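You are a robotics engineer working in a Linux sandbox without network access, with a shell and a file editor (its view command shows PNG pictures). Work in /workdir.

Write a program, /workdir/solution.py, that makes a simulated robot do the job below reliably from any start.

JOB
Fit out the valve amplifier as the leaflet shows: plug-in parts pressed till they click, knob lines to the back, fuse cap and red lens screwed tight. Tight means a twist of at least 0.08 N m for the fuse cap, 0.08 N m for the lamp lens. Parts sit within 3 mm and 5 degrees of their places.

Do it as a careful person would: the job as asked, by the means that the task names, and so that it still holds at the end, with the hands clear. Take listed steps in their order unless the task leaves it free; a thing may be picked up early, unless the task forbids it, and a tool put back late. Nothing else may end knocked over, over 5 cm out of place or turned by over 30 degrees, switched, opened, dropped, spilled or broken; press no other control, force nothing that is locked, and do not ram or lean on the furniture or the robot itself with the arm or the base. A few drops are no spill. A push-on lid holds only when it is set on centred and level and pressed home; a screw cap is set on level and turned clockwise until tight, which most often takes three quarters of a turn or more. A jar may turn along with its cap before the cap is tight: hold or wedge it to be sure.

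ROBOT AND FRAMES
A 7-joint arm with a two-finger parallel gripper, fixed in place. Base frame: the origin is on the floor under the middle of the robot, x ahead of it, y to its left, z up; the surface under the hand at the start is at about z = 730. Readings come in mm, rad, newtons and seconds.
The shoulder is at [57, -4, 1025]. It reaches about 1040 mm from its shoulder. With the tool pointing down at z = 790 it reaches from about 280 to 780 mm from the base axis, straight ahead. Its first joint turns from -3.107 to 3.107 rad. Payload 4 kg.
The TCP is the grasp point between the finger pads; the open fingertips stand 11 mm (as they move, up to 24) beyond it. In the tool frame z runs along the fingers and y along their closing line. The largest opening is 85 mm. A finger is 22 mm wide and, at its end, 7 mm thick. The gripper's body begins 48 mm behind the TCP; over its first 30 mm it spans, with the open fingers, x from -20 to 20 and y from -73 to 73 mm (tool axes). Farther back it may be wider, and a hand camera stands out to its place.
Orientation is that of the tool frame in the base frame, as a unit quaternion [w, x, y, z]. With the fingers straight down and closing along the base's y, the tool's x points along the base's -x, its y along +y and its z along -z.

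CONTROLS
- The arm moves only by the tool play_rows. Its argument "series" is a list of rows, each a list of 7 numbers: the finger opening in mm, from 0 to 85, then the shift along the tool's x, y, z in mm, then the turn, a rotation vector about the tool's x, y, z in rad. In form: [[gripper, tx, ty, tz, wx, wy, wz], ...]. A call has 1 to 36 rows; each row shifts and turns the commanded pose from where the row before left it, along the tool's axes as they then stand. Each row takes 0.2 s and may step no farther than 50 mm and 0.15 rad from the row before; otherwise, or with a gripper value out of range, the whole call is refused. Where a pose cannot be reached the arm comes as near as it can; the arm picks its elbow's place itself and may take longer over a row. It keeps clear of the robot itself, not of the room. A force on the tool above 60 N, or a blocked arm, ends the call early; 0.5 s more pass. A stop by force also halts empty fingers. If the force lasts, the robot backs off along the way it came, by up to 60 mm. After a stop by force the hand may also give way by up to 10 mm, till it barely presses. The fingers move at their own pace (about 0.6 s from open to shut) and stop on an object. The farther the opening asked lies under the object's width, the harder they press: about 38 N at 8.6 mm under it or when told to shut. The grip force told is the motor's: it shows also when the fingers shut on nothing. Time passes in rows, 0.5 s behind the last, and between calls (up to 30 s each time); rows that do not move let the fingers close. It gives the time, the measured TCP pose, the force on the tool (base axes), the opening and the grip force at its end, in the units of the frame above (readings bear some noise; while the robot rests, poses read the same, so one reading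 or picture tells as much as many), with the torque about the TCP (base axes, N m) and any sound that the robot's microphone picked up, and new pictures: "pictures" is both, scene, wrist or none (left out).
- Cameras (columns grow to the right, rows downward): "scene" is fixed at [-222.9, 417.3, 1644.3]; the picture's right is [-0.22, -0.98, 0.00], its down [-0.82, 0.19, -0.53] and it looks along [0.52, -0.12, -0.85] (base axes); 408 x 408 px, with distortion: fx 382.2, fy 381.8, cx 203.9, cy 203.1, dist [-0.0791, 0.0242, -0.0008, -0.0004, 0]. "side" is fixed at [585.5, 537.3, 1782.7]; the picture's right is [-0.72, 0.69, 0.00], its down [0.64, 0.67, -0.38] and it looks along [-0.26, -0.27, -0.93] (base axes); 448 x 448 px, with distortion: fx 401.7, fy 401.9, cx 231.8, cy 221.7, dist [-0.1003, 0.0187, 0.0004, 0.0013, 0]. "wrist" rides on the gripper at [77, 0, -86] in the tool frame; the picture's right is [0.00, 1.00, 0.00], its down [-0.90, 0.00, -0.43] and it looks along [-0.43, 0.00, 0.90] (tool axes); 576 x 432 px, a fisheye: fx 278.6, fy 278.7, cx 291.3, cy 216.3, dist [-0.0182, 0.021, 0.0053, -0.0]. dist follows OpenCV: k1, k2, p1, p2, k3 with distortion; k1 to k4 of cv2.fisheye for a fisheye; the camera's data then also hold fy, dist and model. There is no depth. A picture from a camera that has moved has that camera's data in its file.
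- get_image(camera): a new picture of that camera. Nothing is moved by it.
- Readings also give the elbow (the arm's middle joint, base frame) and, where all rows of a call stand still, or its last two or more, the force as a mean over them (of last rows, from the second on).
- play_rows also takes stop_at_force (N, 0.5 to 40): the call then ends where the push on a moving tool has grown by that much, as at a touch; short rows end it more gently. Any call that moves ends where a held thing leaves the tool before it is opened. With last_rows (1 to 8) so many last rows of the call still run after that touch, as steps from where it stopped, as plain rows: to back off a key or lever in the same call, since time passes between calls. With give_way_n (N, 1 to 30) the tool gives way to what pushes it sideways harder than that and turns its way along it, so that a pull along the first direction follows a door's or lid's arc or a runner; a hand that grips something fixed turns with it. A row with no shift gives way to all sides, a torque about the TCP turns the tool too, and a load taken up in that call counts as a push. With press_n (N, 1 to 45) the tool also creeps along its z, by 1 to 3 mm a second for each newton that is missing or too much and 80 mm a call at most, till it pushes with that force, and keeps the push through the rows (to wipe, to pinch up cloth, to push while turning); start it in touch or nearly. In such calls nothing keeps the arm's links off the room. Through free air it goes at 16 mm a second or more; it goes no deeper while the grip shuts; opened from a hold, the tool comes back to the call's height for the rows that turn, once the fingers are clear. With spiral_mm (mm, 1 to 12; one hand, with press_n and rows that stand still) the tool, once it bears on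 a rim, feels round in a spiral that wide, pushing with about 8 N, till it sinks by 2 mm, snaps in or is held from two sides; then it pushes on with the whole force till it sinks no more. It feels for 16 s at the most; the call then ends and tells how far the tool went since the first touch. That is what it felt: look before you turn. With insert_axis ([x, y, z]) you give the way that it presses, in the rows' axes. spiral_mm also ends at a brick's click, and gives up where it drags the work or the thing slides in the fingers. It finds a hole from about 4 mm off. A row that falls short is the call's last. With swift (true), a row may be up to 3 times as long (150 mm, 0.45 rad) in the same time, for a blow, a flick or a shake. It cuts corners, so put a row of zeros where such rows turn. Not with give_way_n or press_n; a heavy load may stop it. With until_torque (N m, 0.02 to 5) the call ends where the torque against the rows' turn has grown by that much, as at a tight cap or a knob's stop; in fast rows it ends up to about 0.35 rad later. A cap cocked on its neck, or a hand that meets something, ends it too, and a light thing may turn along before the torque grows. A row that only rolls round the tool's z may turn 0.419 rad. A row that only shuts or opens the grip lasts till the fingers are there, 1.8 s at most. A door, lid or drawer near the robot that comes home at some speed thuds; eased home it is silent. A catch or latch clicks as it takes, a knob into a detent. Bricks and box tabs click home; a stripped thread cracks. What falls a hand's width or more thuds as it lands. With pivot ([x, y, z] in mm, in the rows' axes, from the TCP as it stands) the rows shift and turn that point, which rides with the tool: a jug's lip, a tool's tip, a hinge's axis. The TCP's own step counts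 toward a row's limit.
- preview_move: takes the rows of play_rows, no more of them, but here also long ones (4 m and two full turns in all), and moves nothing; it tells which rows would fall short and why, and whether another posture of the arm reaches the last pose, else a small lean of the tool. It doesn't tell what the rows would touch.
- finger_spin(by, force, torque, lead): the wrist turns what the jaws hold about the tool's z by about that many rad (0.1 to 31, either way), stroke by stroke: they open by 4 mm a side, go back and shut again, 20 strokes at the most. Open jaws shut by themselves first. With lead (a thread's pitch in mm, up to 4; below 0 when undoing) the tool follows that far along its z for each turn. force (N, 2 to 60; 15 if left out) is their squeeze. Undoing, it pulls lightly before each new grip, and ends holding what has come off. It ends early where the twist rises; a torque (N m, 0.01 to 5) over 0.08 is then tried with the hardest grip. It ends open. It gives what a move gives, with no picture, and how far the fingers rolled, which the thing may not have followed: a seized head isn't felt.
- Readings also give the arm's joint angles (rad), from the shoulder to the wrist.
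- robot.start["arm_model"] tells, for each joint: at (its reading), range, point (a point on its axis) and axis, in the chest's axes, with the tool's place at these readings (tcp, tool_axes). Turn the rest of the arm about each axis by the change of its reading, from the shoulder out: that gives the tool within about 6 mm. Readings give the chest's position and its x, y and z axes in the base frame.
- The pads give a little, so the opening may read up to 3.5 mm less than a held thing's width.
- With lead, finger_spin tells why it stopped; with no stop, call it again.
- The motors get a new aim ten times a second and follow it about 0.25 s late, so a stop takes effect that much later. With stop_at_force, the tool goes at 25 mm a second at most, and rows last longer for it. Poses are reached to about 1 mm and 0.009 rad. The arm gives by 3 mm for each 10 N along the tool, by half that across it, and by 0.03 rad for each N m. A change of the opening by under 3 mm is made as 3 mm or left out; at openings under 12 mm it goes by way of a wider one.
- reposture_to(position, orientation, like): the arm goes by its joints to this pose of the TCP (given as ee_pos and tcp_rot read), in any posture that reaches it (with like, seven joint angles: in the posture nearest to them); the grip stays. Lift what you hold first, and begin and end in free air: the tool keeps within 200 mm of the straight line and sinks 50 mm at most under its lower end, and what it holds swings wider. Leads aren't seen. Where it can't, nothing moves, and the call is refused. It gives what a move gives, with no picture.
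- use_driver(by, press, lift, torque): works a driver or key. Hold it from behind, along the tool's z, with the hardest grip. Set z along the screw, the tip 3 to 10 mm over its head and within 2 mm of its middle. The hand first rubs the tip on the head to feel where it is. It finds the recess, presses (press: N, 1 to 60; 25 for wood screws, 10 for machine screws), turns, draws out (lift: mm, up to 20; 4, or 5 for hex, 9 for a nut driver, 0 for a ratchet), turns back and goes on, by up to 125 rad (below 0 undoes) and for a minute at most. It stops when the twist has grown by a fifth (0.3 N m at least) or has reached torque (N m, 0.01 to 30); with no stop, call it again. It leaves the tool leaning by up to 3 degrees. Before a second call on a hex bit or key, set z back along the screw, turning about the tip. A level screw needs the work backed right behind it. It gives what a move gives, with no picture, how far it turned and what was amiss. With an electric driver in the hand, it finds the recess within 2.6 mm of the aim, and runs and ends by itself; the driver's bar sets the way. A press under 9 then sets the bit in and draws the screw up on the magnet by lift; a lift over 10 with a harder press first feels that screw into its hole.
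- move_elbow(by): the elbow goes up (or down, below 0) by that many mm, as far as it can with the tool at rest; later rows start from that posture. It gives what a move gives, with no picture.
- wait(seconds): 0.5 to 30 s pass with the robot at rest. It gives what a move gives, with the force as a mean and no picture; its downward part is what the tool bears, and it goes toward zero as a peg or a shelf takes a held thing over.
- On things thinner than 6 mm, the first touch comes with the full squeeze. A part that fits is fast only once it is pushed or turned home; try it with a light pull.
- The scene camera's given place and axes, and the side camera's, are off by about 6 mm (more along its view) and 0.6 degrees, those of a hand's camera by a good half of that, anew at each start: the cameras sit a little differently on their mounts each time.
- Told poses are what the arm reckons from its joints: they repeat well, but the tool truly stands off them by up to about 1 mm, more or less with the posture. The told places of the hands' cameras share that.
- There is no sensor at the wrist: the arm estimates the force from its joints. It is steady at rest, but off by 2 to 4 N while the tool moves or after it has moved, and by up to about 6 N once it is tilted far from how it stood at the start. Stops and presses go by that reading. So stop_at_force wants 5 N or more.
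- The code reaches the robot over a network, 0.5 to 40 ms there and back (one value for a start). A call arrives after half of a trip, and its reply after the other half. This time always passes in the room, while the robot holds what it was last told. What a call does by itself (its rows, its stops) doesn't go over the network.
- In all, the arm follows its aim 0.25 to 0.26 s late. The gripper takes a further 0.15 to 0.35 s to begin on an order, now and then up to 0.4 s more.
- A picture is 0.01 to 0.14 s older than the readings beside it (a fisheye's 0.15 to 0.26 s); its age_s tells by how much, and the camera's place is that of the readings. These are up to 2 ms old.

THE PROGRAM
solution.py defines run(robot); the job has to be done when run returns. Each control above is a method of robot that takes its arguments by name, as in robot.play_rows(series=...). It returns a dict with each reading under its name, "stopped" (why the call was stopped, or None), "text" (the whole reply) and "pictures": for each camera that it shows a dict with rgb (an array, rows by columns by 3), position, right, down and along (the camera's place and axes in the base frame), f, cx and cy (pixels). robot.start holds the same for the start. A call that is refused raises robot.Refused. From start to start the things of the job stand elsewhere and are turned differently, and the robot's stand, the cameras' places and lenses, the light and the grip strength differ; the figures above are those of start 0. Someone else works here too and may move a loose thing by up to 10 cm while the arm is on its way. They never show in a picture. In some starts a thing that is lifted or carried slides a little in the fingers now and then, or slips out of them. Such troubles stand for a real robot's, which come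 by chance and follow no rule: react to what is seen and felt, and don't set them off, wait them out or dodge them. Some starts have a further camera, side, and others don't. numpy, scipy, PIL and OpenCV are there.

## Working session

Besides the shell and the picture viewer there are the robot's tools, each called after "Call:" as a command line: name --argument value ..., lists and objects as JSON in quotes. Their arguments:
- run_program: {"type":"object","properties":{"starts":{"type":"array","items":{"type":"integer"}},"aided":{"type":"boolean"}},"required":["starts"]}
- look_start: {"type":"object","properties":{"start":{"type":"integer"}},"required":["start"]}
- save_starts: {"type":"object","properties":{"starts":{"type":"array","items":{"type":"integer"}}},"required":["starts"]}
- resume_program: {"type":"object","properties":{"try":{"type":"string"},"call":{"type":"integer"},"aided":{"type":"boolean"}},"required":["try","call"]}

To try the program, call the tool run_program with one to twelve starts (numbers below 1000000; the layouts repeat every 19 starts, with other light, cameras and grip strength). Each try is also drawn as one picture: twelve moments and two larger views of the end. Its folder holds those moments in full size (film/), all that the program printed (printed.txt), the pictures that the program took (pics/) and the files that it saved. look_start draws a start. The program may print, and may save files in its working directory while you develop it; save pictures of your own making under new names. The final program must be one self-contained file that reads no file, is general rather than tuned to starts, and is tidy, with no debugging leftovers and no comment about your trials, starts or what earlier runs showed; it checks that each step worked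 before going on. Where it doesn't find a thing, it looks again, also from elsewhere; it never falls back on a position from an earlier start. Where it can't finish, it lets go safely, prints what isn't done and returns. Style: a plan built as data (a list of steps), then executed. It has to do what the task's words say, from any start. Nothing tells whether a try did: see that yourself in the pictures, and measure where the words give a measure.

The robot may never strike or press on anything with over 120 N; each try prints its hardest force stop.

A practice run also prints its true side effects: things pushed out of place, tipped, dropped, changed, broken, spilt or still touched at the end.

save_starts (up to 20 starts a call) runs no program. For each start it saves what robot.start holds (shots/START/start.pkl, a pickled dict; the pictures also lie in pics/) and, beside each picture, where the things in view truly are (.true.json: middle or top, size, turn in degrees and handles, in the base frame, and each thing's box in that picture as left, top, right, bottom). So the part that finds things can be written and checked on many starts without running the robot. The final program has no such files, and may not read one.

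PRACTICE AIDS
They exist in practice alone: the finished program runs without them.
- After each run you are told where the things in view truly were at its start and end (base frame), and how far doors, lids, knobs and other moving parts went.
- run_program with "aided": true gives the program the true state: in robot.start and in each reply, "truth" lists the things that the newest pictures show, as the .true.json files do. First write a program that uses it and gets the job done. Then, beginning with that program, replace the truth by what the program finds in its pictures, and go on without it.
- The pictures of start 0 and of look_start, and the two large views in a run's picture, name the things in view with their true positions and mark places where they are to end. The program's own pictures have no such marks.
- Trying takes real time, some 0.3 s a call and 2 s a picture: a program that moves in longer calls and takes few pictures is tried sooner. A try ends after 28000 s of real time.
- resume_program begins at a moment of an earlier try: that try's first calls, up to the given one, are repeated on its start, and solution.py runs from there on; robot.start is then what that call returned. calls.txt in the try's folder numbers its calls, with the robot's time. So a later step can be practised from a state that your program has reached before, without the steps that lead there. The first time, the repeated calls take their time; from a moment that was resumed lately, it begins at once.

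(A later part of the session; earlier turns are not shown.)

```bash
cd /workdir && cat src/20_arm.py src/30_camera.py src/35_look.py
```

```text
# ---------------------------------------------------------------- the arm's shape and reach

SHOULDER = np.array([60.0, 0.0, 1024.8])
UPPER_ARM, FOREARM, HAND = 420.8, 314.3, 309.5
JOINT_LO = np.array([-3.054, -2.199, -3.054, 0.035, -3.054, -2.042, -3.054])
JOINT_HI = np.array([3.054, 2.199, 3.054, 2.531, 3.054, 2.042, 3.054])
SWIVELS = np.radians(np.arange(-64, 65, 8))
WIDEST = 85.0
CAMERA_MOUNT = Pose(np.array([77.0, 0.0, -86.0]),
                    np.column_stack([[0, 1, 0], unit([-0.9034, 0, -0.429]), unit([-0.429, 0, 0.9034])]))


def about_z(a):
    c, s, o = np.cos(a), np.sin(a), np.zeros_like(a)
    return np.stack([c, -s, o, s, c, o, o, o, o + 1], -1).reshape(np.shape(a) + (3, 3))


def about_y(a):
    c, s, o = np.cos(a), np.sin(a), np.zeros_like(a)
    return np.stack([c, o, s, o, o + 1, o, -s, o, c], -1).reshape(np.shape(a) + (3, 3))


def forward(q):
    """The TCP, the tool's axes, the elbow and the wrist, in the base frame, for rows of joint angles."""
    q = np.asarray(q, float)
    upper = about_z(q[..., 0]) @ about_y(q[..., 1])
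    fore = upper @ about_z(-q[..., 2]) @ about_y(q[..., 3])
    tool = fore @ about_z(-q[..., 4]) @ about_y(q[..., 5]) @ about_z(math.pi - q[..., 6])
    elbow = SHOULDER + UPPER_ARM * upper[..., 2]
    wrist = elbow + FOREARM * fore[..., 2]
    return wrist + HAND * tool[..., 2], tool, elbow, wrist


def postures(pose):
    """All postures for a tool pose in the base frame, always in the same order, and how awkward each is
    (infinitely so beyond a joint's range)."""
    wrist = pose.p - HAND * pose.R[:, 2] - SHOULDER
    d = np.linalg.norm(wrist)
    count = 4 * len(SWIVELS)
    if not UPPER_ARM - FOREARM < d < UPPER_ARM + FOREARM - 2:
        return np.zeros((count, 7)), np.full(count, np.inf)
    along = (UPPER_ARM ** 2 - FOREARM ** 2 + d * d) / (2 * d)
    up, side = across(wrist / d)
    elbow = along * wrist / d + math.sqrt(UPPER_ARM ** 2 - along ** 2) * (
        np.outer(np.cos(SWIVELS), up) + np.outer(np.sin(SWIVELS), side))
    elbow = np.tile(elbow, (4, 1))
    lean, flip = np.repeat([1, 1, -1, -1], len(SWIVELS)), np.repeat([1, -1, 1, -1], len(SWIVELS))
    q1 = np.arctan2(lean * elbow[:, 1], lean * elbow[:, 0])
    q2 = lean * np.arccos(np.clip(elbow[:, 2] / UPPER_ARM, -1, 1))
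    upper = about_z(q1) @ about_y(q2)
    fore = np.einsum('nji,nj->ni', upper, (wrist - elbow) / FOREARM)
    q3, q4 = -np.arctan2(fore[:, 1], fore[:, 0]), np.arccos(np.clip(fore[:, 2], -1, 1))
    m = (upper @ about_z(-q3) @ about_y(q4)).transpose(0, 2, 1) @ pose.R @ np.diag([-1.0, -1.0, 1.0])
    q5, q7 = -np.arctan2(flip * m[:, 1, 2], flip * m[:, 0, 2]), -np.arctan2(flip * m[:, 2, 1], -flip * m[:, 2, 0])
    q6 = flip * np.arccos(np.clip(m[:, 2, 2], -1, 1))
    q = np.column_stack([q1, q2, q3, q4, q5, q6, q7])
    room = np.minimum(q - JOINT_LO, JOINT_HI - q) / [1, 1, 1, 0.4, 1, 0.6, 1]
    room = room.min(axis=1)
    cost = (0.6 * np.abs(np.tile(SWIVELS, 4)) + 0.3 * np.abs(q3) + 0.1 * np.abs(q5) + 4 * np.maximum(0, 0.5 - room)
            + 3 * np.maximum(0, 0.25 - np.abs(q6)))
    return q, np.where((room > 0.15) & (np.abs(q3) < 1.7), cost, np.inf)


def finger_tip(gap):
    """How far the fingertips stand beyond the TCP at this opening."""
    return math.sqrt(57.5 ** 2 - (gap / 2 - 5.5) ** 2) - 33


def box_skin(lo, hi, step):
    grid = np.stack(np.meshgrid(*[np.linspace(a, b, math.ceil((b - a) / step) + 1) for a, b in zip(lo, hi)]), -1)
    grid = grid.reshape(-1, 3)
    return grid[np.any(np.isclose(grid, lo) | np.isclose(grid, hi), axis=1)]


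def balls(points, radius):
    points = np.asarray(points, float).reshape(-1, 3)
    return np.column_stack([points, np.full(len(points), float(radius))])


@functools.lru_cache(maxsize=None)
def hand_pieces(gap):
    """The hand at this opening, as convex pieces that are sets of balls (x, y, z, radius) in the tool frame."""
    tip, half = finger_tip(gap), gap / 2
    pieces = []
    for side in (1, -1):
        finger, knuckle = [], []
        for depth in (0, 3, 7, 11, 15, 20, 25, 31, 37, 42, 47, 54):
            thick = np.interp(depth, [0, 7, 13, 37, 42, 47], [7.5, 10, 13, 14.5, 22, 31])
            width = 11 if depth < 40 else 13.5
            rim = box_skin([-width, half, 0], [width, half + thick, 1], 4.5)
            rim = rim[rim[:, 2] == 0]
            if depth:
                rim = rim[(np.abs(rim[:, 0]) == width) | (rim[:, 1] == half) | np.isclose(rim[:, 1], half + thick)]
            (finger if depth < 40 else knuckle).append(rim + [0, 0, tip - depth])
        bend = [np.interp(gap, [0, 40, 85], values) for values in ([51, 57, 62], [-62, -75, -85])]
        links = [([half + 25, tip - 52], bend, (-6, 6), 10), (bend, [32, -92], (-6, 6), 10),
                 ([half + 9, tip - 46], [15, -85], (-13, 0, 13), 7.5)]
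        new = [balls(np.vstack(finger), 0), balls(np.vstack(knuckle), 1)]
        for a, b, xs, radius in links:
            new.append(balls([[x, *yz] for x in xs for yz in np.linspace(a, b, 6)], radius))
        pieces += [piece * [1, side, 1, 1] for piece in new]
    for lo, hi in (((-19.5, -40, -100), (19.5, 40, -68)), ((-19.5, -25, -68), (19.5, 25, -48)),
                   ((-53, -16, -117), (-31, 16, -80)), ((37, -13, -115), (95, 13, -80)), ((37, -45, -162), (76, 45, -140))):
        pieces.append(balls(box_skin(lo, hi, 13), 4))
    ring = np.linspace(0, 2 * math.pi, 16, endpoint=False)
    pieces.append(balls(np.column_stack([33 * np.cos(ring), 33 * np.sin(ring), np.full(16, -98)]), 9))
    pieces.append(balls([[0, 0, z] for z in range(-130, -231, -20)], 46))
    pieces.append(balls([[0, 0, z] for z in range(-250, -311, -20)], 65))
    return pieces


@functools.lru_cache(maxsize=None)
def hand_balls(gap, coarse=False):
    """The whole hand as one set of balls; the coarse set has fewer and larger ones."""
    fine = np.vstack(hand_pieces(gap))
    if not coarse:
        return fine
    _, cell = np.unique(np.floor(fine[:, :3] / 18), axis=0, return_inverse=True)
    merged = []
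    for i in range(cell.max() + 1):
        group = fine[cell.ravel() == i]
        middle = (group[:, :3].min(axis=0) + group[:, :3].max(axis=0)) / 2
        merged.append([*middle, (np.linalg.norm(group[:, :3] - middle, axis=1) + group[:, 3]).max()])
    return np.array(merged)


class Obstacles:
    """Parts and further boxes, and what of the fixed kit rises above a height, to measure clearances against."""

    def __init__(self, parts=(), boxes=(), above=0.0):
        boxes = np.array([box for box in (*BLOCKS.values(), *OTHER_THINGS, *boxes) if box[5] > above], float).reshape(-1, 6)
        self.lo, self.hi = boxes[:, 0::2], boxes[:, 1::2]
        self.leaflet = above < LEAFLET_TOP
        drums = [[s.x, s.y, CHASSIS_TOP, *UP, s.rim - CHASSIS_TOP, s.outer] for s in SOCKETS if s.rim > above]
        drums += [[s.x, s.y, CHASSIS_TOP, *UP, 3, s.outer + 3.5] for s in SMALL_SOCKETS + SHAFTS + [LAMP_HOLDER] if s.rim > above]
        drums += [[*part.at(a), *part.axis, b - a, r] for part in parts for a, b, r in part.kind.drums]
        self.drums = np.array(drums, float).reshape(-1, 8)
        ends = self.drums[:, :3], self.drums[:, :3] + self.drums[:, 3:6] * self.drums[:, 6:7]
        bulge = self.drums[:, 7:] * np.sqrt(np.maximum(1 - self.drums[:, 3:6] ** 2, 0))
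        self.drum_lo, self.drum_hi = np.minimum(*ends) - bulge, np.maximum(*ends) + bulge

    def clearance(self, spheres, enough=30.0):
        """The least distance of the balls from any obstacle, or `enough` if that is less."""
        p, r = np.ascontiguousarray(spheres[:, :3].T), spheres[:, 3]
        least = enough
        if self.leaflet:
            behind = np.maximum(LEAFLET_NORMAL @ p - LEAFLET_NORMAL @ LEAFLET_FOOT, np.maximum(np.abs(p[0]) - LEAFLET_HALF, p[2] - LEAFLET_TOP))
            least = min(least, (behind - r).min())
        p_lo, p_hi = p - r - enough, p + r + enough
        lo, hi = p_lo.min(axis=1), p_hi.max(axis=1)

        def near(lows, highs):
            for i in np.flatnonzero(np.all((lows < hi) & (highs > lo), axis=1)):
                j = np.flatnonzero(p_lo[2] < highs[i, 2])
                yield i, p[:, j], r[j]

        for i, q, radius in near(self.lo, self.hi):
            d = np.maximum(self.lo[i, :, None] - q, q - self.hi[i, :, None])
            least = min(least, (np.sqrt((np.maximum(d, 0) ** 2).sum(axis=0)) + np.minimum(d.max(axis=0), 0) - radius).min())
        for i, q, radius in near(self.drum_lo, self.drum_hi):
            q = q - self.drums[i, :3, None]
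            h = self.drums[i, 3:6] @ q
            a, b = np.sqrt(np.maximum((q * q).sum(axis=0) - h * h, 0)) - self.drums[i, 7], np.maximum(-h, h - self.drums[i, 6])
            least = min(least, (np.hypot(np.maximum(a, 0), np.maximum(b, 0)) + np.minimum(np.maximum(a, b), 0) - radius).min())
        return least


def placed(spheres, pose):
    return np.column_stack([pose.apply(spheres[:, :3]), spheres[:, 3]])


# ---------------------------------------------------------------- moving the arm

class Trouble(Exception):
    """A move or a step did not go as planned."""


class Arm:
    """Moves the tool in the kit's frame and keeps the newest readings."""

    def __init__(self, robot):
        self.robot = robot
        self.kit = Pose(np.zeros(3), np.eye(3))
        self.reading = robot.start
        self.opening = None
        self.random = np.random.default_rng(0)

    @property
    def pose(self):
        w, x, y, z = self.reading['tcp_rot']
        return self.kit.inverse() @ Pose(np.array(self.reading['ee_pos'], float), Rotation.from_quat([x, y, z, w]).as_matrix())

    @property
    def joints(self):
        return np.array(self.reading['joint angles'], float)

    @property
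    def gap(self):
        return float(self.reading['finger_gap'])

    @property
    def shoulder(self):
        return self.kit.inverse().apply(SHOULDER)

    def call(self, name, **arguments):
        try:
            self.reading = getattr(self.robot, name)(**arguments)
        except self.robot.Refused as refusal:
            raise Trouble(f'{name} was refused: {refusal}') from refusal
        return self.reading

    def posture(self, poses, near=None):
        """The easiest posture for the first pose from which the arm passes smoothly through the others, and its
        cost; None and infinity if there is none."""
        first, cost = postures(self.kit @ poses[0])
        last = first
        for pose in poses[1:]:
            if not np.isfinite(cost).any():
                break
            q, more = postures(self.kit @ pose)
            cost = np.where(np.abs(q - last).max(axis=1) < 0.9, np.maximum(cost, more), np.inf)
            last = q
        if not np.isfinite(cost).any():
            return None, math.inf
        best = np.argmin(cost if near is None else cost + 0.12 * np.abs(first - near).sum(axis=1))
        return first[best], float(cost[best])

    def pose_at(self, q):
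        return self.kit.inverse() @ Pose(*forward(q)[:2])

    def body_clearance(self, q, obstacles, load, enough):
        """The clearance of forearm, hand and load (balls in the tool frame) over rows of joint angles."""
        tcp, tool, elbow, wrist = forward(q)
        hand = np.vstack([hand_balls(round(self.gap), coarse=True), *load])
        points = np.einsum('nij,mj->nmi', tool, hand[:, :3]) + tcp[:, None]
        forearm = elbow[:, None] + (wrist - elbow)[:, None] * np.linspace(0, 1, 6)[:, None]
        column = np.hypot(points[..., 0] - SHOULDER[0], points[..., 1]) - hand[:, 3] - 80
        points = self.kit.inverse().apply(np.concatenate([points, forearm], axis=1))
        radii = np.tile(np.append(hand[:, 3], np.full(6, 65.0)), len(q))
        return min(column.min(), obstacles.clearance(np.column_stack([points.reshape(-1, 3), radii]), enough))

    def route(self, goal, obstacles, load, margin):
        """Postures that lead to the goal along straight lines in joint space, clear of the obstacles. A load
        is kept over the table."""
        start = self.joints
        margins = [self.body_clearance(q[None], obstacles, load, margin) - 1 for q in (start, goal)]
        if margins[1] < 4:
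            return None
        margin = min(margins)
        ends = [self.pose_at(start), self.pose_at(goal)]
        front = min(-175, ends[0].p[1], ends[1].p[1]) - 12

        def free(a, b):
            q = np.linspace(a, b, 2 + int(np.abs(b - a) @ [40, 40, 30, 35, 20, 20, 8] / 1.2))
            if load and self.kit.inverse().apply(forward(q)[0])[:, 1].min() < front:
                return False
            return all(self.body_clearance(q[i:i + 12], obstacles, load, margin + 1) >= margin for i in range(0, len(q), 12))

        def between(share, rise):
            q = start + share * (goal - start)
            aim = ends[0].p + share * (ends[1].p - ends[0].p) + [0, self.random.uniform(-0.5, 0.1) * rise, rise]
            options, cost = postures(Pose(self.kit.apply(aim), forward(q)[1]))
            return options[np.argmin(np.abs(options - q).sum(axis=1) + cost)] if np.isfinite(cost).any() else q

        if free(start, goal):
            return [goal]
        for attempt in range(150):
            rise = self.random.uniform(0, 30 + 4 * min(attempt, 60))
            count = 1 + attempt % 3
            shares = [self.random.uniform(0.2, 0.8)] if count == 1 else np.linspace(0, 1, count) * 0.9 + self.random.uniform(0, 0.1)
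            way = [start, *(between(share, rise) for share in shares), goal]
            if all(free(a, b) for a, b in zip(way, way[1:])):
                return way[1:]
        return None

    def travel(self, pose, posture, obstacles, load=(), margin=14.0):
        """Goes through free air, by the joints, to the pose in the given posture."""
        way = self.route(posture, obstacles, load, margin)
        if way is None:
            raise Trouble('there is no free way')
        while way:
            tcp = forward(np.linspace(self.joints, way[0], 21))[0]
            sag = min(tcp[0, 2], tcp[-1, 2]) - tcp[:, 2].min()
            if sag > 30 or np.linalg.norm(tcp - np.linspace(tcp[0], tcp[-1], 21), axis=1).max() > 140:
                way.insert(0, (self.joints + way[0]) / 2)
            q = way.pop(0)
            target = Pose(*forward(q)[:2]) if way else self.kit @ pose
            x, y, z, w = Rotation.from_matrix(target.R).as_quat().tolist()
            self.call('reposture_to', position=target.p.tolist(), orientation=[w, x, y, z], like=q.tolist())
            if self.reading['stopped'] or np.linalg.norm(self.reading['ee_pos'] - target.p) > 5:
                raise Trouble(f'the arm stopped on its way: {self.reading["stopped"]}')

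    def rows_to(self, pose, step, swing=0.12):
        now = self.pose
        shift, spin = pose.p - now.p, Rotation.from_matrix(now.R.T @ pose.R).as_rotvec()
        n = max(1, math.ceil(np.linalg.norm(shift) / step), math.ceil(np.linalg.norm(spin) / swing))
        return [[self.opening, *((now.R @ turn(spin * i / n)).T @ shift / n).tolist(), *(spin / n).tolist()] for i in range(n)]

    def slide(self, pose, step=20.0, **options):
        """Goes straight to the pose; returns why it stopped early, or None."""
        rows = self.rows_to(pose, step)
        for i in range(0, len(rows), 36):
            if self.call('play_rows', series=rows[i:i + 36], **options)['stopped']:
                return self.reading['stopped']
        return 'it fell short' if np.linalg.norm(self.pose.p - pose.p) > 4 else None

    def grip(self, opening):
        opening = float(np.clip(opening, 0, WIDEST))
        if opening != self.opening:
            self.opening = opening
            self.call('play_rows', series=[[self.opening, 0, 0, 0, 0, 0, 0]])

    def unload(self):
        """Backs off until the tool no longer pushes down."""
        push = self.reading['wrist_force'][2]
        if push > 5:
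            self.slide(self.pose.raised(0.2 * (push - 3)))


# ---------------------------------------------------------------- cameras

class View:
    """One picture and its camera, placed in the kit's frame."""

    def __init__(self, picture, kit, mount_error=None, gap=None):
        self.picture, self.gap = picture, gap
        self.rgb = np.asarray(picture['rgb'], np.float32)
        self.focal = np.array([picture['f'], picture.get('fy', picture['f'])], np.float32)
        self.middle = np.array([picture['cx'], picture['cy']], np.float32)
        self.k = [float(k) for k in picture.get('dist', ())] + [0.0] * 4
        self.fisheye = picture.get('model') == 'fisheye'
        u, _, vt = np.linalg.svd(np.column_stack([picture['right'], picture['down'], picture['along']]))
        self.told = Pose(np.array(picture['position'], float), u @ vt)
        self.place(kit, mount_error)

    def place(self, kit, mount_error=None):
        self.mount_error = mount_error or Pose(np.zeros(3), np.eye(3))
        self.pose = kit.inverse() @ self.told @ self.mount_error
        self.eye = self.pose.p

    def _lens(self, t):
        t2 = t * t
        return 1 + t2 * (self.k[0] + t2 * (self.k[1] + t2 * (self.k[2] + t2 * self.k[3])))

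    def project(self, points):
        return self.project_own((np.asarray(points, float) - self.eye) @ self.pose.R)

    def project_own(self, q):
        """The pixels of points that are given in the camera's own axes."""
        if self.fisheye:
            r = np.hypot(q[..., 0], q[..., 1]) + 1e-9
            t = np.minimum(np.arctan2(r, q[..., 2]), 1.5)
            return q[..., :2] * (t * self._lens(t) / r)[..., None] * self.focal + self.middle
        m = q[..., :2] / np.maximum(q[..., 2:], 1e-6)
        r2 = np.minimum((m * m).sum(axis=-1, keepdims=True), 1.0)
        return m * (1 + r2 * (self.k[0] + r2 * self.k[1])) * self.focal + self.middle

    def rays(self, pixels):
        """The directions in which a fisheye sees these pixels."""
        m = (np.asarray(pixels, float) - self.middle) / self.focal
        d = np.linalg.norm(m, axis=-1) + 1e-9
        t = d
        for _ in range(5):
            t = d / self._lens(t)
        return np.concatenate([m * (np.sin(t) / d)[..., None], np.cos(t)[..., None]], axis=-1) @ self.pose.R.T

    def free(self):
        """1 at the pixels that show the room, 0 at those outside the lens or hidden by the hand."""
        mask = np.zeros(self.rgb.shape[:2], np.uint8)
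        cv2.circle(mask, np.rint(self.middle).astype(int).tolist(), int(1.04 * self.focal[0]) if self.fisheye else 9999, 1, -1)
        if self.gap is not None:
            to_camera = (CAMERA_MOUNT @ self.mount_error).inverse()
            corners = np.vstack([np.eye(3), -np.eye(3)])
            for piece in hand_pieces(round(self.gap))[:12]:
                skin = piece[:, None, :3] + corners * (0.8 * piece[:, None, 3:] + 1.2)
                hull = cv2.convexHull(self.project_own(to_camera.apply(skin.reshape(-1, 3))).astype(np.int32))
                cv2.fillConvexPoly(mask, hull, 0)
        return mask.astype(np.float32)


def sample(image, pixels):
    """The image's values at pixels of any array shape; 0 outside of it."""
    flat = np.asarray(pixels, np.float32).reshape(-1, 2)
    padded = np.zeros((math.ceil(max(len(flat), 1) / 1024) * 1024, 2), np.float32)
    padded[:len(flat)] = flat
    values = cv2.remap(image, padded.reshape(-1, 1024, 2), None, cv2.INTER_LINEAR)
    return values.reshape(len(padded), -1)[:len(flat)].reshape(np.shape(pixels)[:-1] + image.shape[2:])


def grid(xs, ys, z):
    x, y = np.meshgrid(xs, ys)
    return np.stack([x, y, np.full(x.shape, float(z))], axis=-1)


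def kit_pose(x, y, yaw, z=0.0):
    return Pose(np.array([x, y, z], float), turn(UP * yaw))


def locate_kit(pictures):
    """Finds the kit by the shape of its green mat. Returns its pose in the base frame and how well it fits."""
    views = [View(picture, kit_pose(0, 0, 0)) for picture in pictures]
    greens = []
    for view in views:
        r, g, b = np.moveaxis(cv2.GaussianBlur(view.rgb, (0, 0), 1), -1, 0)
        green = np.clip(((g - np.maximum(r, b)) / (g + 10) - 0.03) / 0.08, 0, 1)
        greens.append((2 * green - 1) * view.free)

    def expected(view, kit, points):
        _, which = first_surface(kit.inverse().apply(view.eye), points)
        return np.where(which == 1, 1.0, -1.0) * (np.abs(points[..., 0]) < 450) * (np.abs(points[..., 1] - 66) < 330)

    def fit(values, points, labels):
        kit = kit_pose(values[0], values[1], values[2] / 400)
        return sum((sample(green, view.project(kit.apply(points))) * label).mean()
                   for view, green, label in zip(views, greens, labels)) / len(views)

    span, reach = np.arange(-1700.0, 1701, 10), np.arange(-600.0, 601, 10)
    plans = [sample(green, view.project(grid(span, span, MAT_TOP))) for view, green in zip(views, greens)]
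    blurred = cv2.blur(np.maximum(sum(plans), 0), (61, 61))
    row, column = np.unravel_index(blurred.argmax(), blurred.shape)
    trials = []
    for yaw in np.radians(np.arange(0, 360, 5)):
        kit = kit_pose(span[column], span[row], yaw)
        points = grid(reach, reach, MAT_TOP) @ kit.R
        score = sum(cv2.matchTemplate(plan, (expected(view, kit, points) + 0.3 * (np.abs(expected(view, kit, points)))).astype(np.float32), cv2.TM_CCORR)
                    for view, plan in zip(views, plans))
        _, top, _, (x, y) = cv2.minMaxLoc(score)
        trials.append((top, span[x] + 600, span[y] + 600, yaw * 400))
    values = np.array(max(trials)[1:])
    points = grid(np.arange(-447, 450, 6), np.arange(-261, 396, 6), MAT_TOP)
    for size in (15, 5):
        kit = kit_pose(values[0], values[1], values[2] / 400)
        labels = [expected(view, kit, points) for view in views]
        result = minimize(lambda v: -fit(v, points, labels), values, method='Nelder-Mead',
                          options={'initial_simplex': np.vstack([values, values + size * np.eye(3)]), 'xatol': 0.3})
        values = result.x
    return kit_pose(values[0], values[1], values[2] / 400), -result.fun


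def ring_points(socket, radius, count=32):
    a = np.arange(count) * 2 * math.pi / count
    outward = np.column_stack([np.cos(a), np.sin(a), np.zeros(count)])
    return [socket.x, socket.y, socket.rim] + radius * outward, outward


def match_rings(view, reach):
    """The shift and turn of the chassis, within reach, that lays the white sockets best on the picture."""
    points, signs = [], []
    for s in WHITE_SOCKETS:
        for radius, sign in ((s.inner - 2.5, -1), ((s.inner + s.outer) / 2, 2), (s.outer + 2.5, -1)):
            points.append(ring_points(s, radius, 16)[0])
            signs += [sign] * 16
    points, blue = np.vstack(points), np.log(cv2.GaussianBlur(view.rgb[..., 2], (0, 0), 0.8) + 20)
    shifts = grid(*[np.arange(-reach, reach + 0.1, 1.0)] * 2, 0).reshape(-1, 3)
    best = []
    for yaw in np.radians(np.arange(-3, 3.1, 0.5) * reach / 25):
        pixels = view.project(points @ turn(UP * yaw).T + shifts[:, None])
        seen = sample(view.free, pixels).reshape(len(shifts), -1, 48).min(axis=2)
        score = ((sample(blue, pixels) * signs).reshape(len(shifts), -1, 48).mean(axis=2).clip(-0.1, 0.25) * seen).sum(axis=1)
        best.append((score.max(), *shifts[score.argmax(), :2], yaw))
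    return kit_pose(*max(best)[1:]), max(best)[0]


def ring_edges(view, guess, reach):
    """The edges of the white sockets near where `guess` moves them: model points, their pixels, and the edges'
    normals in the picture, scaled to give mm."""
    rings = [(*ring_points(s, radius), np.full(32, sign)) for s in WHITE_SOCKETS for radius, sign in ((s.inner, 1), (s.outer, -1))]
    points, outward, sign = (np.concatenate(column) for column in zip(*rings))
    offsets = np.linspace(-reach - 1, reach + 1, 25)
    pixels = view.project(guess.apply(points[:, None] + outward[:, None] * offsets[:, None]))
    profile = cv2.GaussianBlur(sample(view.rgb[..., 2], pixels), (7, 1), 1.3)
    slope = np.gradient(profile, offsets, axis=1) * sign[:, None] / (profile.mean(axis=1, keepdims=True) + 20)
    rows, k = np.arange(len(points)), slope[:, 3:-3].argmax(axis=1) + 3
    before, peak, after = slope[rows, k - 1], slope[rows, k], slope[rows, k + 1]
    fraction = np.clip(0.5 * (before - after) / (before - 2 * peak + after - 1e-9), -1, 1)
    step = pixels[rows, k + 1] - pixels[rows, k]
    tangent = unit(view.project(guess.apply(points + np.cross(UP, outward))) - view.project(guess.apply(points)))
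    normal = tangent[:, ::-1] * [1, -1] * (np.linalg.norm(points - view.eye, axis=1) / view.focal[0])[:, None]
    good = (peak > 0.06) & (peak >= np.maximum(before, after)) & (sample(view.free, pixels).min(axis=1) > 0.99)
    return points[good], (pixels[rows, k] + fraction[:, None] * step)[good], normal[good]


def calibrate(views, kit):
    """From several views of the white sockets: the kit's pose, the error of the hand camera's mount, and the
    share of the sockets' edges that agree with both."""
    def unpack(v):
        return kit @ kit_pose(v[0], v[1], v[2] / 200, v[3]), Pose(v[4:7], turn(v[7:] / 200))

    def misfit(v, edges):
        for view in views:
            view.place(*unpack(v))
        return np.concatenate([((view.project(p) - pixels) * normal).sum(axis=1) for view, (p, pixels, normal) in zip(views, edges)])

    def residuals(v, edges, scale):
        r = misfit(v, edges) / scale
        return np.concatenate([np.sign(r) * np.sqrt(np.log1p(r * r)) / 5, v / [20, 20, 20, 0.3, 3, 3, 3, 1.2, 1.2, 1.2]])

    for view in views:
        view.place(kit)
    edges = [ring_edges(view, match_rings(view, 12)[0], 1.8) for view in views]
    values = np.zeros(10)
    for scale in (4.0, 0.8, 0.35, 0.3):
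        values = least_squares(residuals, values, args=(edges, scale), max_nfev=15).x
        agree = (np.abs(misfit(values, edges)) < 0.5).sum() / (len(views) * len(WHITE_SOCKETS) * 64)
        if scale < 1:
            edges = [ring_edges(view, kit_pose(0, 0, 0), 1.0) for view in views]
    return *unpack(values), agree


# ---------------------------------------------------------------- looking

def looking_at(target, distance, azimuth, tilt, roll, lift=0.2):
    """The tool pose that sees the target from this distance and direction, `lift` rad above the picture's middle,
    with the picture's top toward the azimuth `roll`."""
    sight = -heading(azimuth, tilt)
    top = unit(heading(roll) - sight * (sight @ heading(roll)))
    along, down = sight * math.cos(lift) - top * math.sin(lift), -top * math.cos(lift) - sight * math.sin(lift)
    return Pose(target - distance * sight, np.column_stack([np.cross(down, along), down, along])) @ CAMERA_MOUNT.inverse()


class Eyes:
    """Takes pictures with the hand's camera."""

    def __init__(self, arm):
        self.arm = arm
        self.mount_error = None

    def snap(self):
        picture = self.arm.robot.get_image(camera='wrist')['pictures']['wrist']
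        return View(picture, self.arm.kit, self.mount_error, self.arm.gap)

    def look(self, target, distance, obstacles, slant=(0.0, 0.0), roll=0.0, lift=0.2):
        """A view of the target from about this distance, or the nearest one that the arm can take. The slant is the
        horizontal part of the direction from the target to the camera; the roll counts from the arm's outward line."""
        arm = self.arm
        target = np.asarray(target, float)
        outward = math.atan2(*(target - arm.shoulder)[1::-1])
        slants = [np.asarray(slant) + size * heading(outward + a)[:2]
                  for size in (0, 0.15, 0.3, 0.45, 0.6, 0.8) for a in (np.arange(8) * math.pi / 4 if size else [0])]
        options = sorted(((np.linalg.norm(s - slant) + (farther - 1) * 1.5 + abs(rolled) * 0.15, *s, farther, rolled)
                          for s in slants if np.linalg.norm(s) < 0.9
                          for farther in (1, 1.15, 1.3, 1.5) for rolled in (0, 0.6, -0.6, 1.2, -1.2)))
        hand, tried = hand_balls(round(arm.gap), coarse=True), 0
        for _, sx, sy, farther, rolled in options:
            pose = looking_at(target, distance * farther, math.atan2(sy, sx), math.asin(math.hypot(sx, sy)), outward + roll + rolled, lift)
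            posture, cost = arm.posture([pose], arm.joints)
            if cost < 2 and obstacles.clearance(placed(hand, pose)) > 15:
                try:
                    arm.travel(pose, posture, obstacles)
                    return self.snap()
                except Trouble:
                    tried += 1
                    if tried > 3:
                        break
        raise Trouble('that place cannot be looked at')
```

```bash
cd /workdir && cat src/50_plan.py src/60_bench.py src/70_fit.py
```

```text
# ---------------------------------------------------------------- planning how to hold and move a part

SPIN_STROKE = 1.3
REGRASP_COST = 2.5


@dataclass(frozen=True, eq=False)
class Hold:
    """A way to hold a kind. The tool's pose is given in the part's frame, whose origin is its middle and whose z is
    its axis; the hand is on the side of +x. Holds of one family differ only by a shift."""
    tool: Pose
    width: float
    family: tuple
    cost: float                  # how insecure it is
    push_cost: float = math.inf  # how badly it suits setting the part in

    def part(self, kind):
        """The held part, in the tool's frame."""
        return Part(kind, np.zeros(3), UP).moved(self.tool.inverse())


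def side_holds(kind, low, high, radius):
    """Holds across the part, with the pads on the stretch from low to high."""
    tip, hs = finger_tip(2 * radius), np.arange(low, high, 0.5)
    hand = hand_balls(round(2 * radius))
    pads = (hand[:, 3] == 0) & (np.abs(hand[:, 1]) < radius + 0.6)
    body = Obstacles([Part(kind, np.zeros(3), UP)], above=math.inf)
    wider = Obstacles([Part(replace(kind, drums=[d for d in kind.drums if d[2] > radius + 0.5]), np.zeros(3), UP)], above=math.inf)
    for degrees, side in itertools.product((0, 10, 20, 30, 36, 42, 48, 55, 63, 72, 81, 90, 105, 120, 128, 136, 144), (1, -1)):
        s, c = math.sin(math.radians(degrees)), math.cos(math.radians(degrees))
        x, z = side * np.array([c, 0, -s]), np.array([-s, 0, -c])
        deep = 11 * abs(c) + min(12, kind.length / 3) * s
        reaches = {deep} | {r for r in (kind.rest[1] - 2, kind.rest[1] - 4, 9, 6, 3.5) if 3 < r < deep - 1 and degrees > 25}
        for reach, h in itertools.product(reaches if degrees or side > 0 else (), np.arange(low - 8, high + 6, 2.0 if kind.length < 40 else 4.0)):
            end = np.array([11 * abs(c) - reach, 0, h])
            offset = hs[:, None] * UP - end
            touching = hs[(np.abs(offset @ x) < 11.01) & (offset @ z < 0) & (offset @ z > -36)]
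            tool = Pose(end - z * tip - UP * kind.length / 2, np.column_stack([x, np.cross(z, x), z]))
            if len(touching) < 10 or body.clearance(placed(hand[hand[:, 3] > 0], tool)) < 2.5 or wider.clearance(placed(hand[pads], tool)) < 0.9:
                continue
            cost = 14 / len(touching) + 2 / reach + abs(touching.mean() - kind.length / 2) / 70
            yield Hold(tool, 2 * radius, (degrees, side), cost, touching.mean() / 45 + 0.3 * (side < 0) + degrees / 200)


def end_holds(kind):
    """Holds with the pads on the part's two ends."""
    radius = kind.rest[1]
    for side, reach in itertools.product((1, -1), (radius - 2, radius - 4) if kind.length < 70 else ()):
        x, z = np.array([0.0, side, 0.0]), np.array([-1.0, 0.0, 0.0])
        if reach > 2.5:
            tool = Pose(z * (min(reach, 11) - finger_tip(kind.length)), np.column_stack([x, np.cross(z, x), z]))
            yield Hold(tool, kind.length, ('ends', side), 1.8 + 2 / reach)


@functools.lru_cache(maxsize=None)
def holds(kind):
    return [hold for grip in kind.grips for hold in side_holds(kind, *grip)] + list(end_holds(kind))


@dataclass(frozen=True, eq=False)
class Contact:
    """Where the hand takes or leaves a part, how wide it is open then, and the free places nearby at which it
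    is without the part and with it."""
    pose: Pose
    opening: float
    cost: float
    empty: Pose = None
    laden: Pose = None


class Site:
    """A part in one pose among others, and the ways in which the hand can get at it there. With a sweep, the hand
    must be able to turn clockwise by that much."""

    def __init__(self, arm, part, others, sweep=0.0):
        self.arm, self.part, self.sweep = arm, part, sweep
        others = [other for other in others if np.linalg.norm(other.middle - part.middle) < 420]
        self.floor = min(part.balls()[:, 2].min(), float(floor_height(part.middle))) + 2.5
        self.walls, self.around = Obstacles(others, above=self.floor), Obstacles(others)
        self.itself = Obstacles([part], above=math.inf)
        upright = abs(part.axis[2]) > 0.75
        self.rolls = range(0, 360, 15) if upright else (0, 12, -12, 24, -24, 38, -38)
        self.roll_cost = 0 if upright else 1 / 70
        self.efforts, self.contacts, self.best_contacts = {}, {}, {}

    def pose(self, hold, roll):
        a = across(self.part.axis)[0] if self.part.line is None else heading(self.part.line)
        frame = np.column_stack([a, np.cross(self.part.axis, a), self.part.axis])
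        return Pose(self.part.middle, frame @ about_z(math.radians(roll))) @ hold.tool

    def swept(self, pose):
        return [pose @ Pose(np.zeros(3), about_z(a)) for a in np.linspace(0, self.sweep, 6 if self.sweep else 1)]

    def effort(self, hold, roll):
        """How awkward the arm's posture is for holds of this family."""
        key = hold.family, roll
        if key not in self.efforts:
            pose = self.pose(hold, roll)
            high_enough = pose.p[2] - 300 * pose.R[2, 2] > TABLE_TOP + 50
            self.efforts[key] = 0.6 * self.arm.posture([pose.raised(50), *self.swept(pose)])[1] + abs(roll) * self.roll_cost if high_enough else math.inf
        return self.efforts[key]

    def contact(self, hold, roll):
        """The contact for this hold and roll, its ways not yet checked; None if the hand has no room."""
        if (hold, roll) not in self.contacts:
            self.contacts[hold, roll] = self.fit_hand(hold, roll) if np.isfinite(self.effort(hold, roll)) else None
        return self.contacts[hold, roll]

    def fit_hand(self, hold, roll):
        pose = self.pose(hold, roll)
        shut = placed(hand_balls(round(hold.width)), pose)
        lowest = (shut[:, 2] - shut[:, 3]).min() - self.floor + 2.5
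        if lowest < -30 or (lowest < 1 and self.floor < TABLE_TOP + 5 and self.part.middle[1] > -200):
            return None
        ground = self.around.clearance(shut, 5)
        options = []
        for extra in (12, 9) if self.sweep else (18, 12, 8, 5) if ground > 0.9 else ():
            opening = min(max(hold.width + extra, 16), WIDEST)
            room = min(self.walls.clearance(placed(hand_balls(round(opening)), p), 8) for p in self.swept(pose))
            if room > 0.9 and ground > 0.9:
                cost = self.effort(hold, roll) + 0.7 / ground + 2 / min(room, ground + 3) + 3.5 / (opening - hold.width)
                options.append(Contact(pose, opening, cost))
            if room > 6:
                break
        return min(options, key=lambda contact: contact.cost, default=None)

    def best_contact(self, hold):
        if hold not in self.best_contacts:
            best = None
            for roll in sorted(self.rolls, key=lambda roll: self.effort(hold, roll)):
                if self.effort(hold, roll) + 0.7 > (best.cost if best else 99):
                    break
                best = min(filter(None, (best, self.contact(hold, roll))), key=lambda contact: contact.cost, default=None)
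            self.best_contacts[hold] = best
        return self.best_contacts[hold]

    def way_out(self, pose, gap, direction, load=()):
        """The nearest place along the direction at which hand and load are well clear, if the way there is free."""
        for distance in range(0, 150, 6):
            there = pose.shifted(direction * distance)
            obstacles = [self.around] if load else [self.around, self.itself]
            if min(o.clearance(placed(hand_balls(gap), there), 2) for o in obstacles) < 0.4:
                return None
            whole = placed(np.vstack([hand_balls(gap, coarse=True), *load]), there)
            if distance > 20 and min(o.clearance(whole, 14) for o in obstacles) > 13:
                return there
        return None

    def with_ways(self, contact, hold):
        """The contact with its ways in and out, or None if it has none."""
        pose, part = contact.pose, self.part
        sunk = part.axis[2] > 0.7 and part.balls()[:, 2].min() < floor_height(part.middle) - 3
        laden = self.way_out(pose, round(hold.width), part.axis if sunk else UP, [hold.part(part.kind).balls()])
        for direction in (UP, -pose.R[:, 2], unit(UP - pose.R[:, 2])) if laden else ():
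            empty = self.way_out(pose, round(contact.opening), direction)
            if empty and np.isfinite(self.arm.posture([empty, pose, laden])[1]):
                return replace(contact, empty=empty, laden=laden)
        return None


@dataclass(frozen=True, eq=False)
class Move:
    """Takes a part from one pose to another in a single hold."""
    part: Part
    goal: Part
    hold: Hold
    take: Contact
    leave: Contact
    cost: float


def plan_move(source, target, usable, limit=12.0):
    """The best move between two sites that costs less than the limit. `usable` lists (cost, hold), cheapest first."""
    paired = source.part.line is not None and target.part.line is not None
    queue, order = [], itertools.count()
    for cost, hold in [*usable, (math.inf, None)]:
        while queue and queue[0][0] < cost + 2.2:
            total, _, best, take, leave = heapq.heappop(queue)
            take = source.with_ways(take, best)
            leave = take and target.with_ways(leave, best)
            if leave:
                return Move(source.part, target.part, best, take, leave, total)
        if cost + 1.5 > limit and not queue:
            break
        if hold is None or not any(np.isfinite(target.effort(hold, roll)) for roll in target.rolls):
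            continue
        for roll in source.rolls if paired else (None,):
            take = source.contact(hold, roll) if paired else source.best_contact(hold)
            leave = take and (target.contact(hold, roll) if paired else target.best_contact(hold))
            if leave and cost + take.cost + leave.cost < limit:
                heapq.heappush(queue, (cost + take.cost + leave.cost, next(order), hold, take, leave))
    return None


def free_places(arm, part, others, count=5):
    """Poses in which the part can be put down with room around it, the best first."""
    kind = part.kind
    spots = grid(np.arange(-340, 341, 20), np.arange(-150, 91, 20), 0).reshape(-1, 3)
    spots[:, 2] = floor_height(spots)
    ring = np.array([heading(a) for a in np.arange(8) * math.pi / 4]) * (kind.length / 2 + 6)
    level = np.all(floor_height(spots[:, None] + ring) == spots[:, 2:], axis=1) & (spots[:, 2] < CHASSIS_TOP)
    holes = np.linalg.norm(spots[:, None, :2] - np.array(RACK_HOLES)[:, :2], axis=-1).min(axis=1)
    spots = spots[level & (holes > (20 if kind.length > 50 else 30))]
    room = np.array([Obstacles(others, above=spot[2] + 1).clearance(balls(spot + 8 * UP, 0), 110) for spot in spots]) - kind.length / 2
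    cost = (25 / np.maximum(room, 1) + np.linalg.norm(spots - part.middle, axis=1) / 600
            + np.abs(np.linalg.norm((spots - arm.shoulder)[:, :2], axis=1) - 490) / 250 + 0.3 * (spots[:, 1] < -140))
    cost[room < 12] = np.inf
    for _ in range(count):
        if not np.isfinite(cost).any():
            break
        spot = spots[cost.argmin()]
        cost[np.linalg.norm(spots - spot, axis=1) < 55] = np.inf
        if kind.stands:
            yield Part(kind, spot + UP * kind.length / 2, UP)
        inward = math.atan2(*(arm.shoulder - spot)[1::-1])
        for a in (1.2, -1.2, 0.6, -0.6, 1.8, -1.8, 0, 2.5, -2.5):
            yield Part(kind, spot + UP * kind.rest[1], heading(inward + a, math.radians(kind.rest[0])))


def plan_fitting(arm, part, seat, others, staged=False):
    """The moves, at most three, that bring a loose part to its seat, the others staying where they are."""
    kind = part.kind
    carrying = sorted(((hold.cost, hold) for hold in holds(kind)), key=lambda pair: pair[0])
    setting = sorted(((hold.cost + hold.push_cost, hold) for hold in holds(kind)
                      if hold.push_cost < 9 and hold.family[0] <= (0 if seat.threaded else 90)), key=lambda pair: pair[0])
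    source, target = Site(arm, part, others), Site(arm, seat.part, others, SPIN_STROKE * seat.threaded)
    direct = plan_move(source, target, setting)
    best, limit = ([direct], direct.cost) if direct else (None, 24.0)
    if limit < 6.5 or (direct and staged):
        return best
    carrying = [(cost, hold) for cost, hold in carrying if source.best_contact(hold)]
    stages, finishes = [Site(arm, place, others) for place in free_places(arm, part, others)], []
    for stage in stages if carrying else ():
        last = plan_move(stage, target, setting, min(8.0, limit - 2))
        first = last and plan_move(source, stage, carrying)
        if first and max(first.cost, last.cost) + 1.5 < limit:
            best, limit = [first, last], max(first.cost, last.cost) + 1.5
            if limit < 7.5:
                break
        if last:
            finishes.append((stage, last))
    if best:
        return best
    for stage in stages if carrying else ():
        first = plan_move(source, stage, carrying)
        for later, last in finishes[:2] if first else ():
            second = plan_move(stage, later, sorted(((hold.cost, hold) for hold in holds(kind)), key=lambda pair: pair[0]))
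            if second:
                return [first, second, last]
    return None


# ---------------------------------------------------------------- keeping track of the parts

WORK_AREA = (-600, 580, -232, 300)
UNSEEN = ((-600, 580, -232, 300, 730, 815), (-360, -210, -30, 95, 730, 860))
SURVEY = ((90, -160), (270, -160), (450, -140), (450, 110), (270, 70), (-270, 90), (-450, 90), (-450, -140), (-270, -160), (-90, -160))


class Bench:
    """Knows where the kit and its parts are, and looks again when asked."""

    def __init__(self, arm, eyes):
        self.arm, self.eyes = arm, eyes
        self.loose, self.seated = [], {}
        self.surveys = 0

    def parts(self, without=None):
        return [part for part in (*self.loose, *self.seated.values()) if part is not without]

    def wanted(self):
        return collections.Counter(seat.kind for seat in SEATS if seat not in self.seated)

    def find_kit(self):
        """Locates the kit roughly with a fixed camera, then exactly with the hand's, which is calibrated on it."""
        arm, eyes, unseen = self.arm, self.eyes, Obstacles(boxes=UNSEEN)
        arm.grip(WIDEST)
        arm.kit, _ = locate_kit([arm.robot.get_image(camera='scene')['pictures']['scene']])
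        views = [eyes.look([0, 10, 803], 250, unseen)]
        shift, score = match_rings(views[0], 40)
        if score < 0.6:
            raise Trouble('the chassis is not where the mat suggests')
        arm.kit = arm.kit @ shift
        for x, slant, roll in ((60, (0, 0), 1.4), (-70, (-0.45, -0.2), 0.5), (-110, (0, -0.2), 0), (0, (0, -0.5), 0),
                               (100, (0, -0.2), 0), (50, (0.45, -0.2), -0.5), (-60, (0, 0), -1.4)):
            views.append(eyes.look([x, 10, 803], 215, unseen, slant, roll))
        arm.kit, eyes.mount_error, agree = calibrate(views, arm.kit)
        if agree < 0.25:
            raise Trouble('the views of the chassis do not agree')

    def survey(self):
        """Looks over the whole work area, from other places each time, and lists the loose parts anew."""
        obstacles = Obstacles(self.parts(), UNSEEN)
        shift = heading(2.4 * self.surveys) * 55 * min(self.surveys, 1)
        self.surveys += 1
        self.arm.grip(WIDEST)
        evidences = []
        for x, y in SURVEY:
            with contextlib.suppress(Trouble):
                slant = (0, -0.2 if y < 0 else 0)
                evidences.append(Evidence(self.eyes.look(shift + [x, y, MAT_TOP], 250, obstacles, slant)))
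        self.loose = find_parts(evidences, self.wanted(), WORK_AREA, list(self.seated.values()))

    def inspect(self, part, reach=65):
        """Looks closely at the part's place and renews what is known there. Returns the part as it is now, or None."""
        lying = abs(part.axis[2]) < 0.75
        along = unit(part.axis[:2]) if lying else unit(np.cross(part.middle - self.arm.shoulder, UP)[:2])
        inward = unit((self.arm.shoulder - part.middle)[:2])
        self.arm.grip(WIDEST)
        obstacles, evidences = Obstacles(self.parts()), []
        for slant in (0.42 * along, -0.42 * along, *([] if lying else [0.3 * inward])):
            with contextlib.suppress(Trouble):
                evidences.append(Evidence(self.eyes.look(part.middle, 165 + 0.4 * part.kind.length, obstacles, slant)))
        if not evidences:
            raise Trouble(f'the {part.kind.name} cannot be looked at')
        x, y = part.middle[:2]

        def inside(other):
            return np.abs(other.middle[:2] - [x, y]).max() < reach and best_views(evidences, other.middle, 1)

        self.loose = [other for other in self.loose if not inside(other) and other is not part]
        self.loose += find_parts(evidences, self.wanted(), (x - reach, x + reach, y - reach, y + reach), self.parts())
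        same = [other for other in self.loose if other.kind is part.kind and np.linalg.norm(other.middle - part.middle) < 30]
        return min(same, key=lambda other: np.linalg.norm(other.middle - part.middle), default=None)


# ---------------------------------------------------------------- handling the parts

class Fitter:
    """Takes parts, moves them and sets them in."""

    def __init__(self, robot):
        self.arm = Arm(robot)
        self.eyes = Eyes(self.arm)
        self.bench = Bench(self.arm, self.eyes)
        self.held = None

    def fit(self, seat):
        """Brings a part to its seat, by way of other places if it cannot be held well where it is."""
        part = None
        for attempt in range(12):
            try:
                moves = self.choose(seat, part)
                self.take(moves[0])
                if len(moves) == 1:
                    return self.set_in(moves[0], seat)
                part = self.set_down(moves[0])
            except Trouble as trouble:
                print(f'{seat.name}: {trouble}')
                part = None
                self.recover()
        raise Trouble('too many tries failed')

    def choose(self, seat, staged):
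        bench = self.bench
        for part in [staged] if staged else sorted((p for p in bench.loose if p.kind is seat.kind), key=lambda p: -p.score):
            part = bench.inspect(part)
            moves = part and plan_fitting(self.arm, part, seat, bench.parts(without=part), staged is not None)
            if moves:
                return moves
        bench.survey()
        raise Trouble('no such part could be taken')

    def go(self, poses, load=()):
        """Travels to the first pose, in a posture from which the others can be reached."""
        posture, _ = self.arm.posture(poses, self.arm.joints)
        if posture is None:
            raise Trouble('that place is out of reach')
        self.arm.travel(poses[0], posture, Obstacles(self.bench.parts()), load)

    def approach(self, pose, gently=14.0):
        """Goes straight to the pose, feeling its way over the last stretch. Returns how far it fell short."""
        arm = self.arm
        way = arm.pose.p - pose.p
        if np.linalg.norm(way) > gently + 6 and arm.slide(pose.shifted(unit(way) * gently), 12):
            raise Trouble(f'the hand was stopped: {arm.reading["stopped"]}')
        if not arm.slide(pose, 4, stop_at_force=10) and np.linalg.norm(arm.pose.p - pose.p) > 0.4:
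            arm.slide(pose, stop_at_force=10)
        return np.linalg.norm(arm.pose.p - pose.p)

    def take(self, move):
        arm, take = self.arm, move.take
        self.go([take.empty, take.pose, take.laden])
        arm.grip(take.opening)
        if self.approach(take.pose) > 3:
            raise Trouble('the fingers met something')
        arm.grip(0)
        if not -4.5 < arm.gap - move.hold.width < 2:
            raise Trouble(f'the fingers shut to {arm.gap:.0f} mm')
        self.bench.loose.remove(move.part)
        self.held = move.hold.part(move.part.kind)
        if arm.slide(take.laden, 10):
            raise Trouble(f'lifting failed: {arm.reading["stopped"]}')
        self.check_hold(move)

    def check_hold(self, move):
        if abs(self.arm.gap - move.hold.width) > 4.5:
            raise Trouble('the part has left the fingers')

    def carry(self, move):
        leave = move.leave
        self.go([leave.laden, leave.pose, leave.empty], [self.held.balls()])
        self.check_hold(move)

    def let_go(self, move):
        arm = self.arm
        arm.grip(move.leave.opening)
        self.held = None
        arm.slide(arm.pose.shifted(move.leave.empty.p - move.leave.pose.p), 10)

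    def set_down(self, move):
        self.carry(move)
        self.approach(move.leave.pose.raised(0.3))
        part = self.held.moved(self.arm.pose)
        self.bench.loose.append(part)
        self.let_go(move)
        return part

    def set_in(self, move, seat):
        self.carry(move)
        home = move.leave.pose
        if self.approach(home.raised(seat.entry - seat.home + 3), 6) > 3:
            raise Trouble('the part met something above its seat')
        if seat.threaded:
            self.screw(move, seat)
        else:
            self.press(home, seat)
        self.bench.seated[seat] = seat.part
        self.let_go(move)

    def press(self, home, seat):
        arm = self.arm
        for _ in range(3):
            reply = arm.call('play_rows', series=[[0.0] * 7] * 10, press_n=seat.push, spiral_mm=3, insert_axis=(-arm.pose.R[2]).tolist())
            if 'snap' in reply['text'] or arm.pose.p[2] < home.p[2] + 1:
                return arm.unload()
        raise Trouble('the part does not go in')

    def screw(self, move, seat):
        arm = self.arm
        arm.slide(move.leave.pose, 3, stop_at_force=6)
        if arm.pose.p[2] > move.leave.pose.p[2] + 5:
            raise Trouble('the cap does not go on')
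        for _ in range(22):
            reply = arm.call('finger_spin', by=SPIN_STROKE, force=20, torque=0.15, lead=1)
            arm.opening = arm.gap
            if 'twist' in (reply['stopped'] or ''):
                return
            arm.slide(Pose(arm.pose.p, move.leave.pose.R))
        raise Trouble('the cap does not get tight')

    def recover(self):
        arm = self.arm
        arm.grip(arm.gap + 8)
        self.held = None
        arm.slide(arm.pose.raised(60), 10)


def run(robot):
    fitter = Fitter(robot)
    plan = [('finding the kit', fitter.bench.find_kit), ('finding the parts', fitter.bench.survey)]
    plan += [(seat.name, functools.partial(fitter.fit, seat)) for seat in SEATS]
    for name, step in plan:
        try:
            step()
        except Trouble as trouble:
            print(f'Not done: {name} ({trouble})')
```

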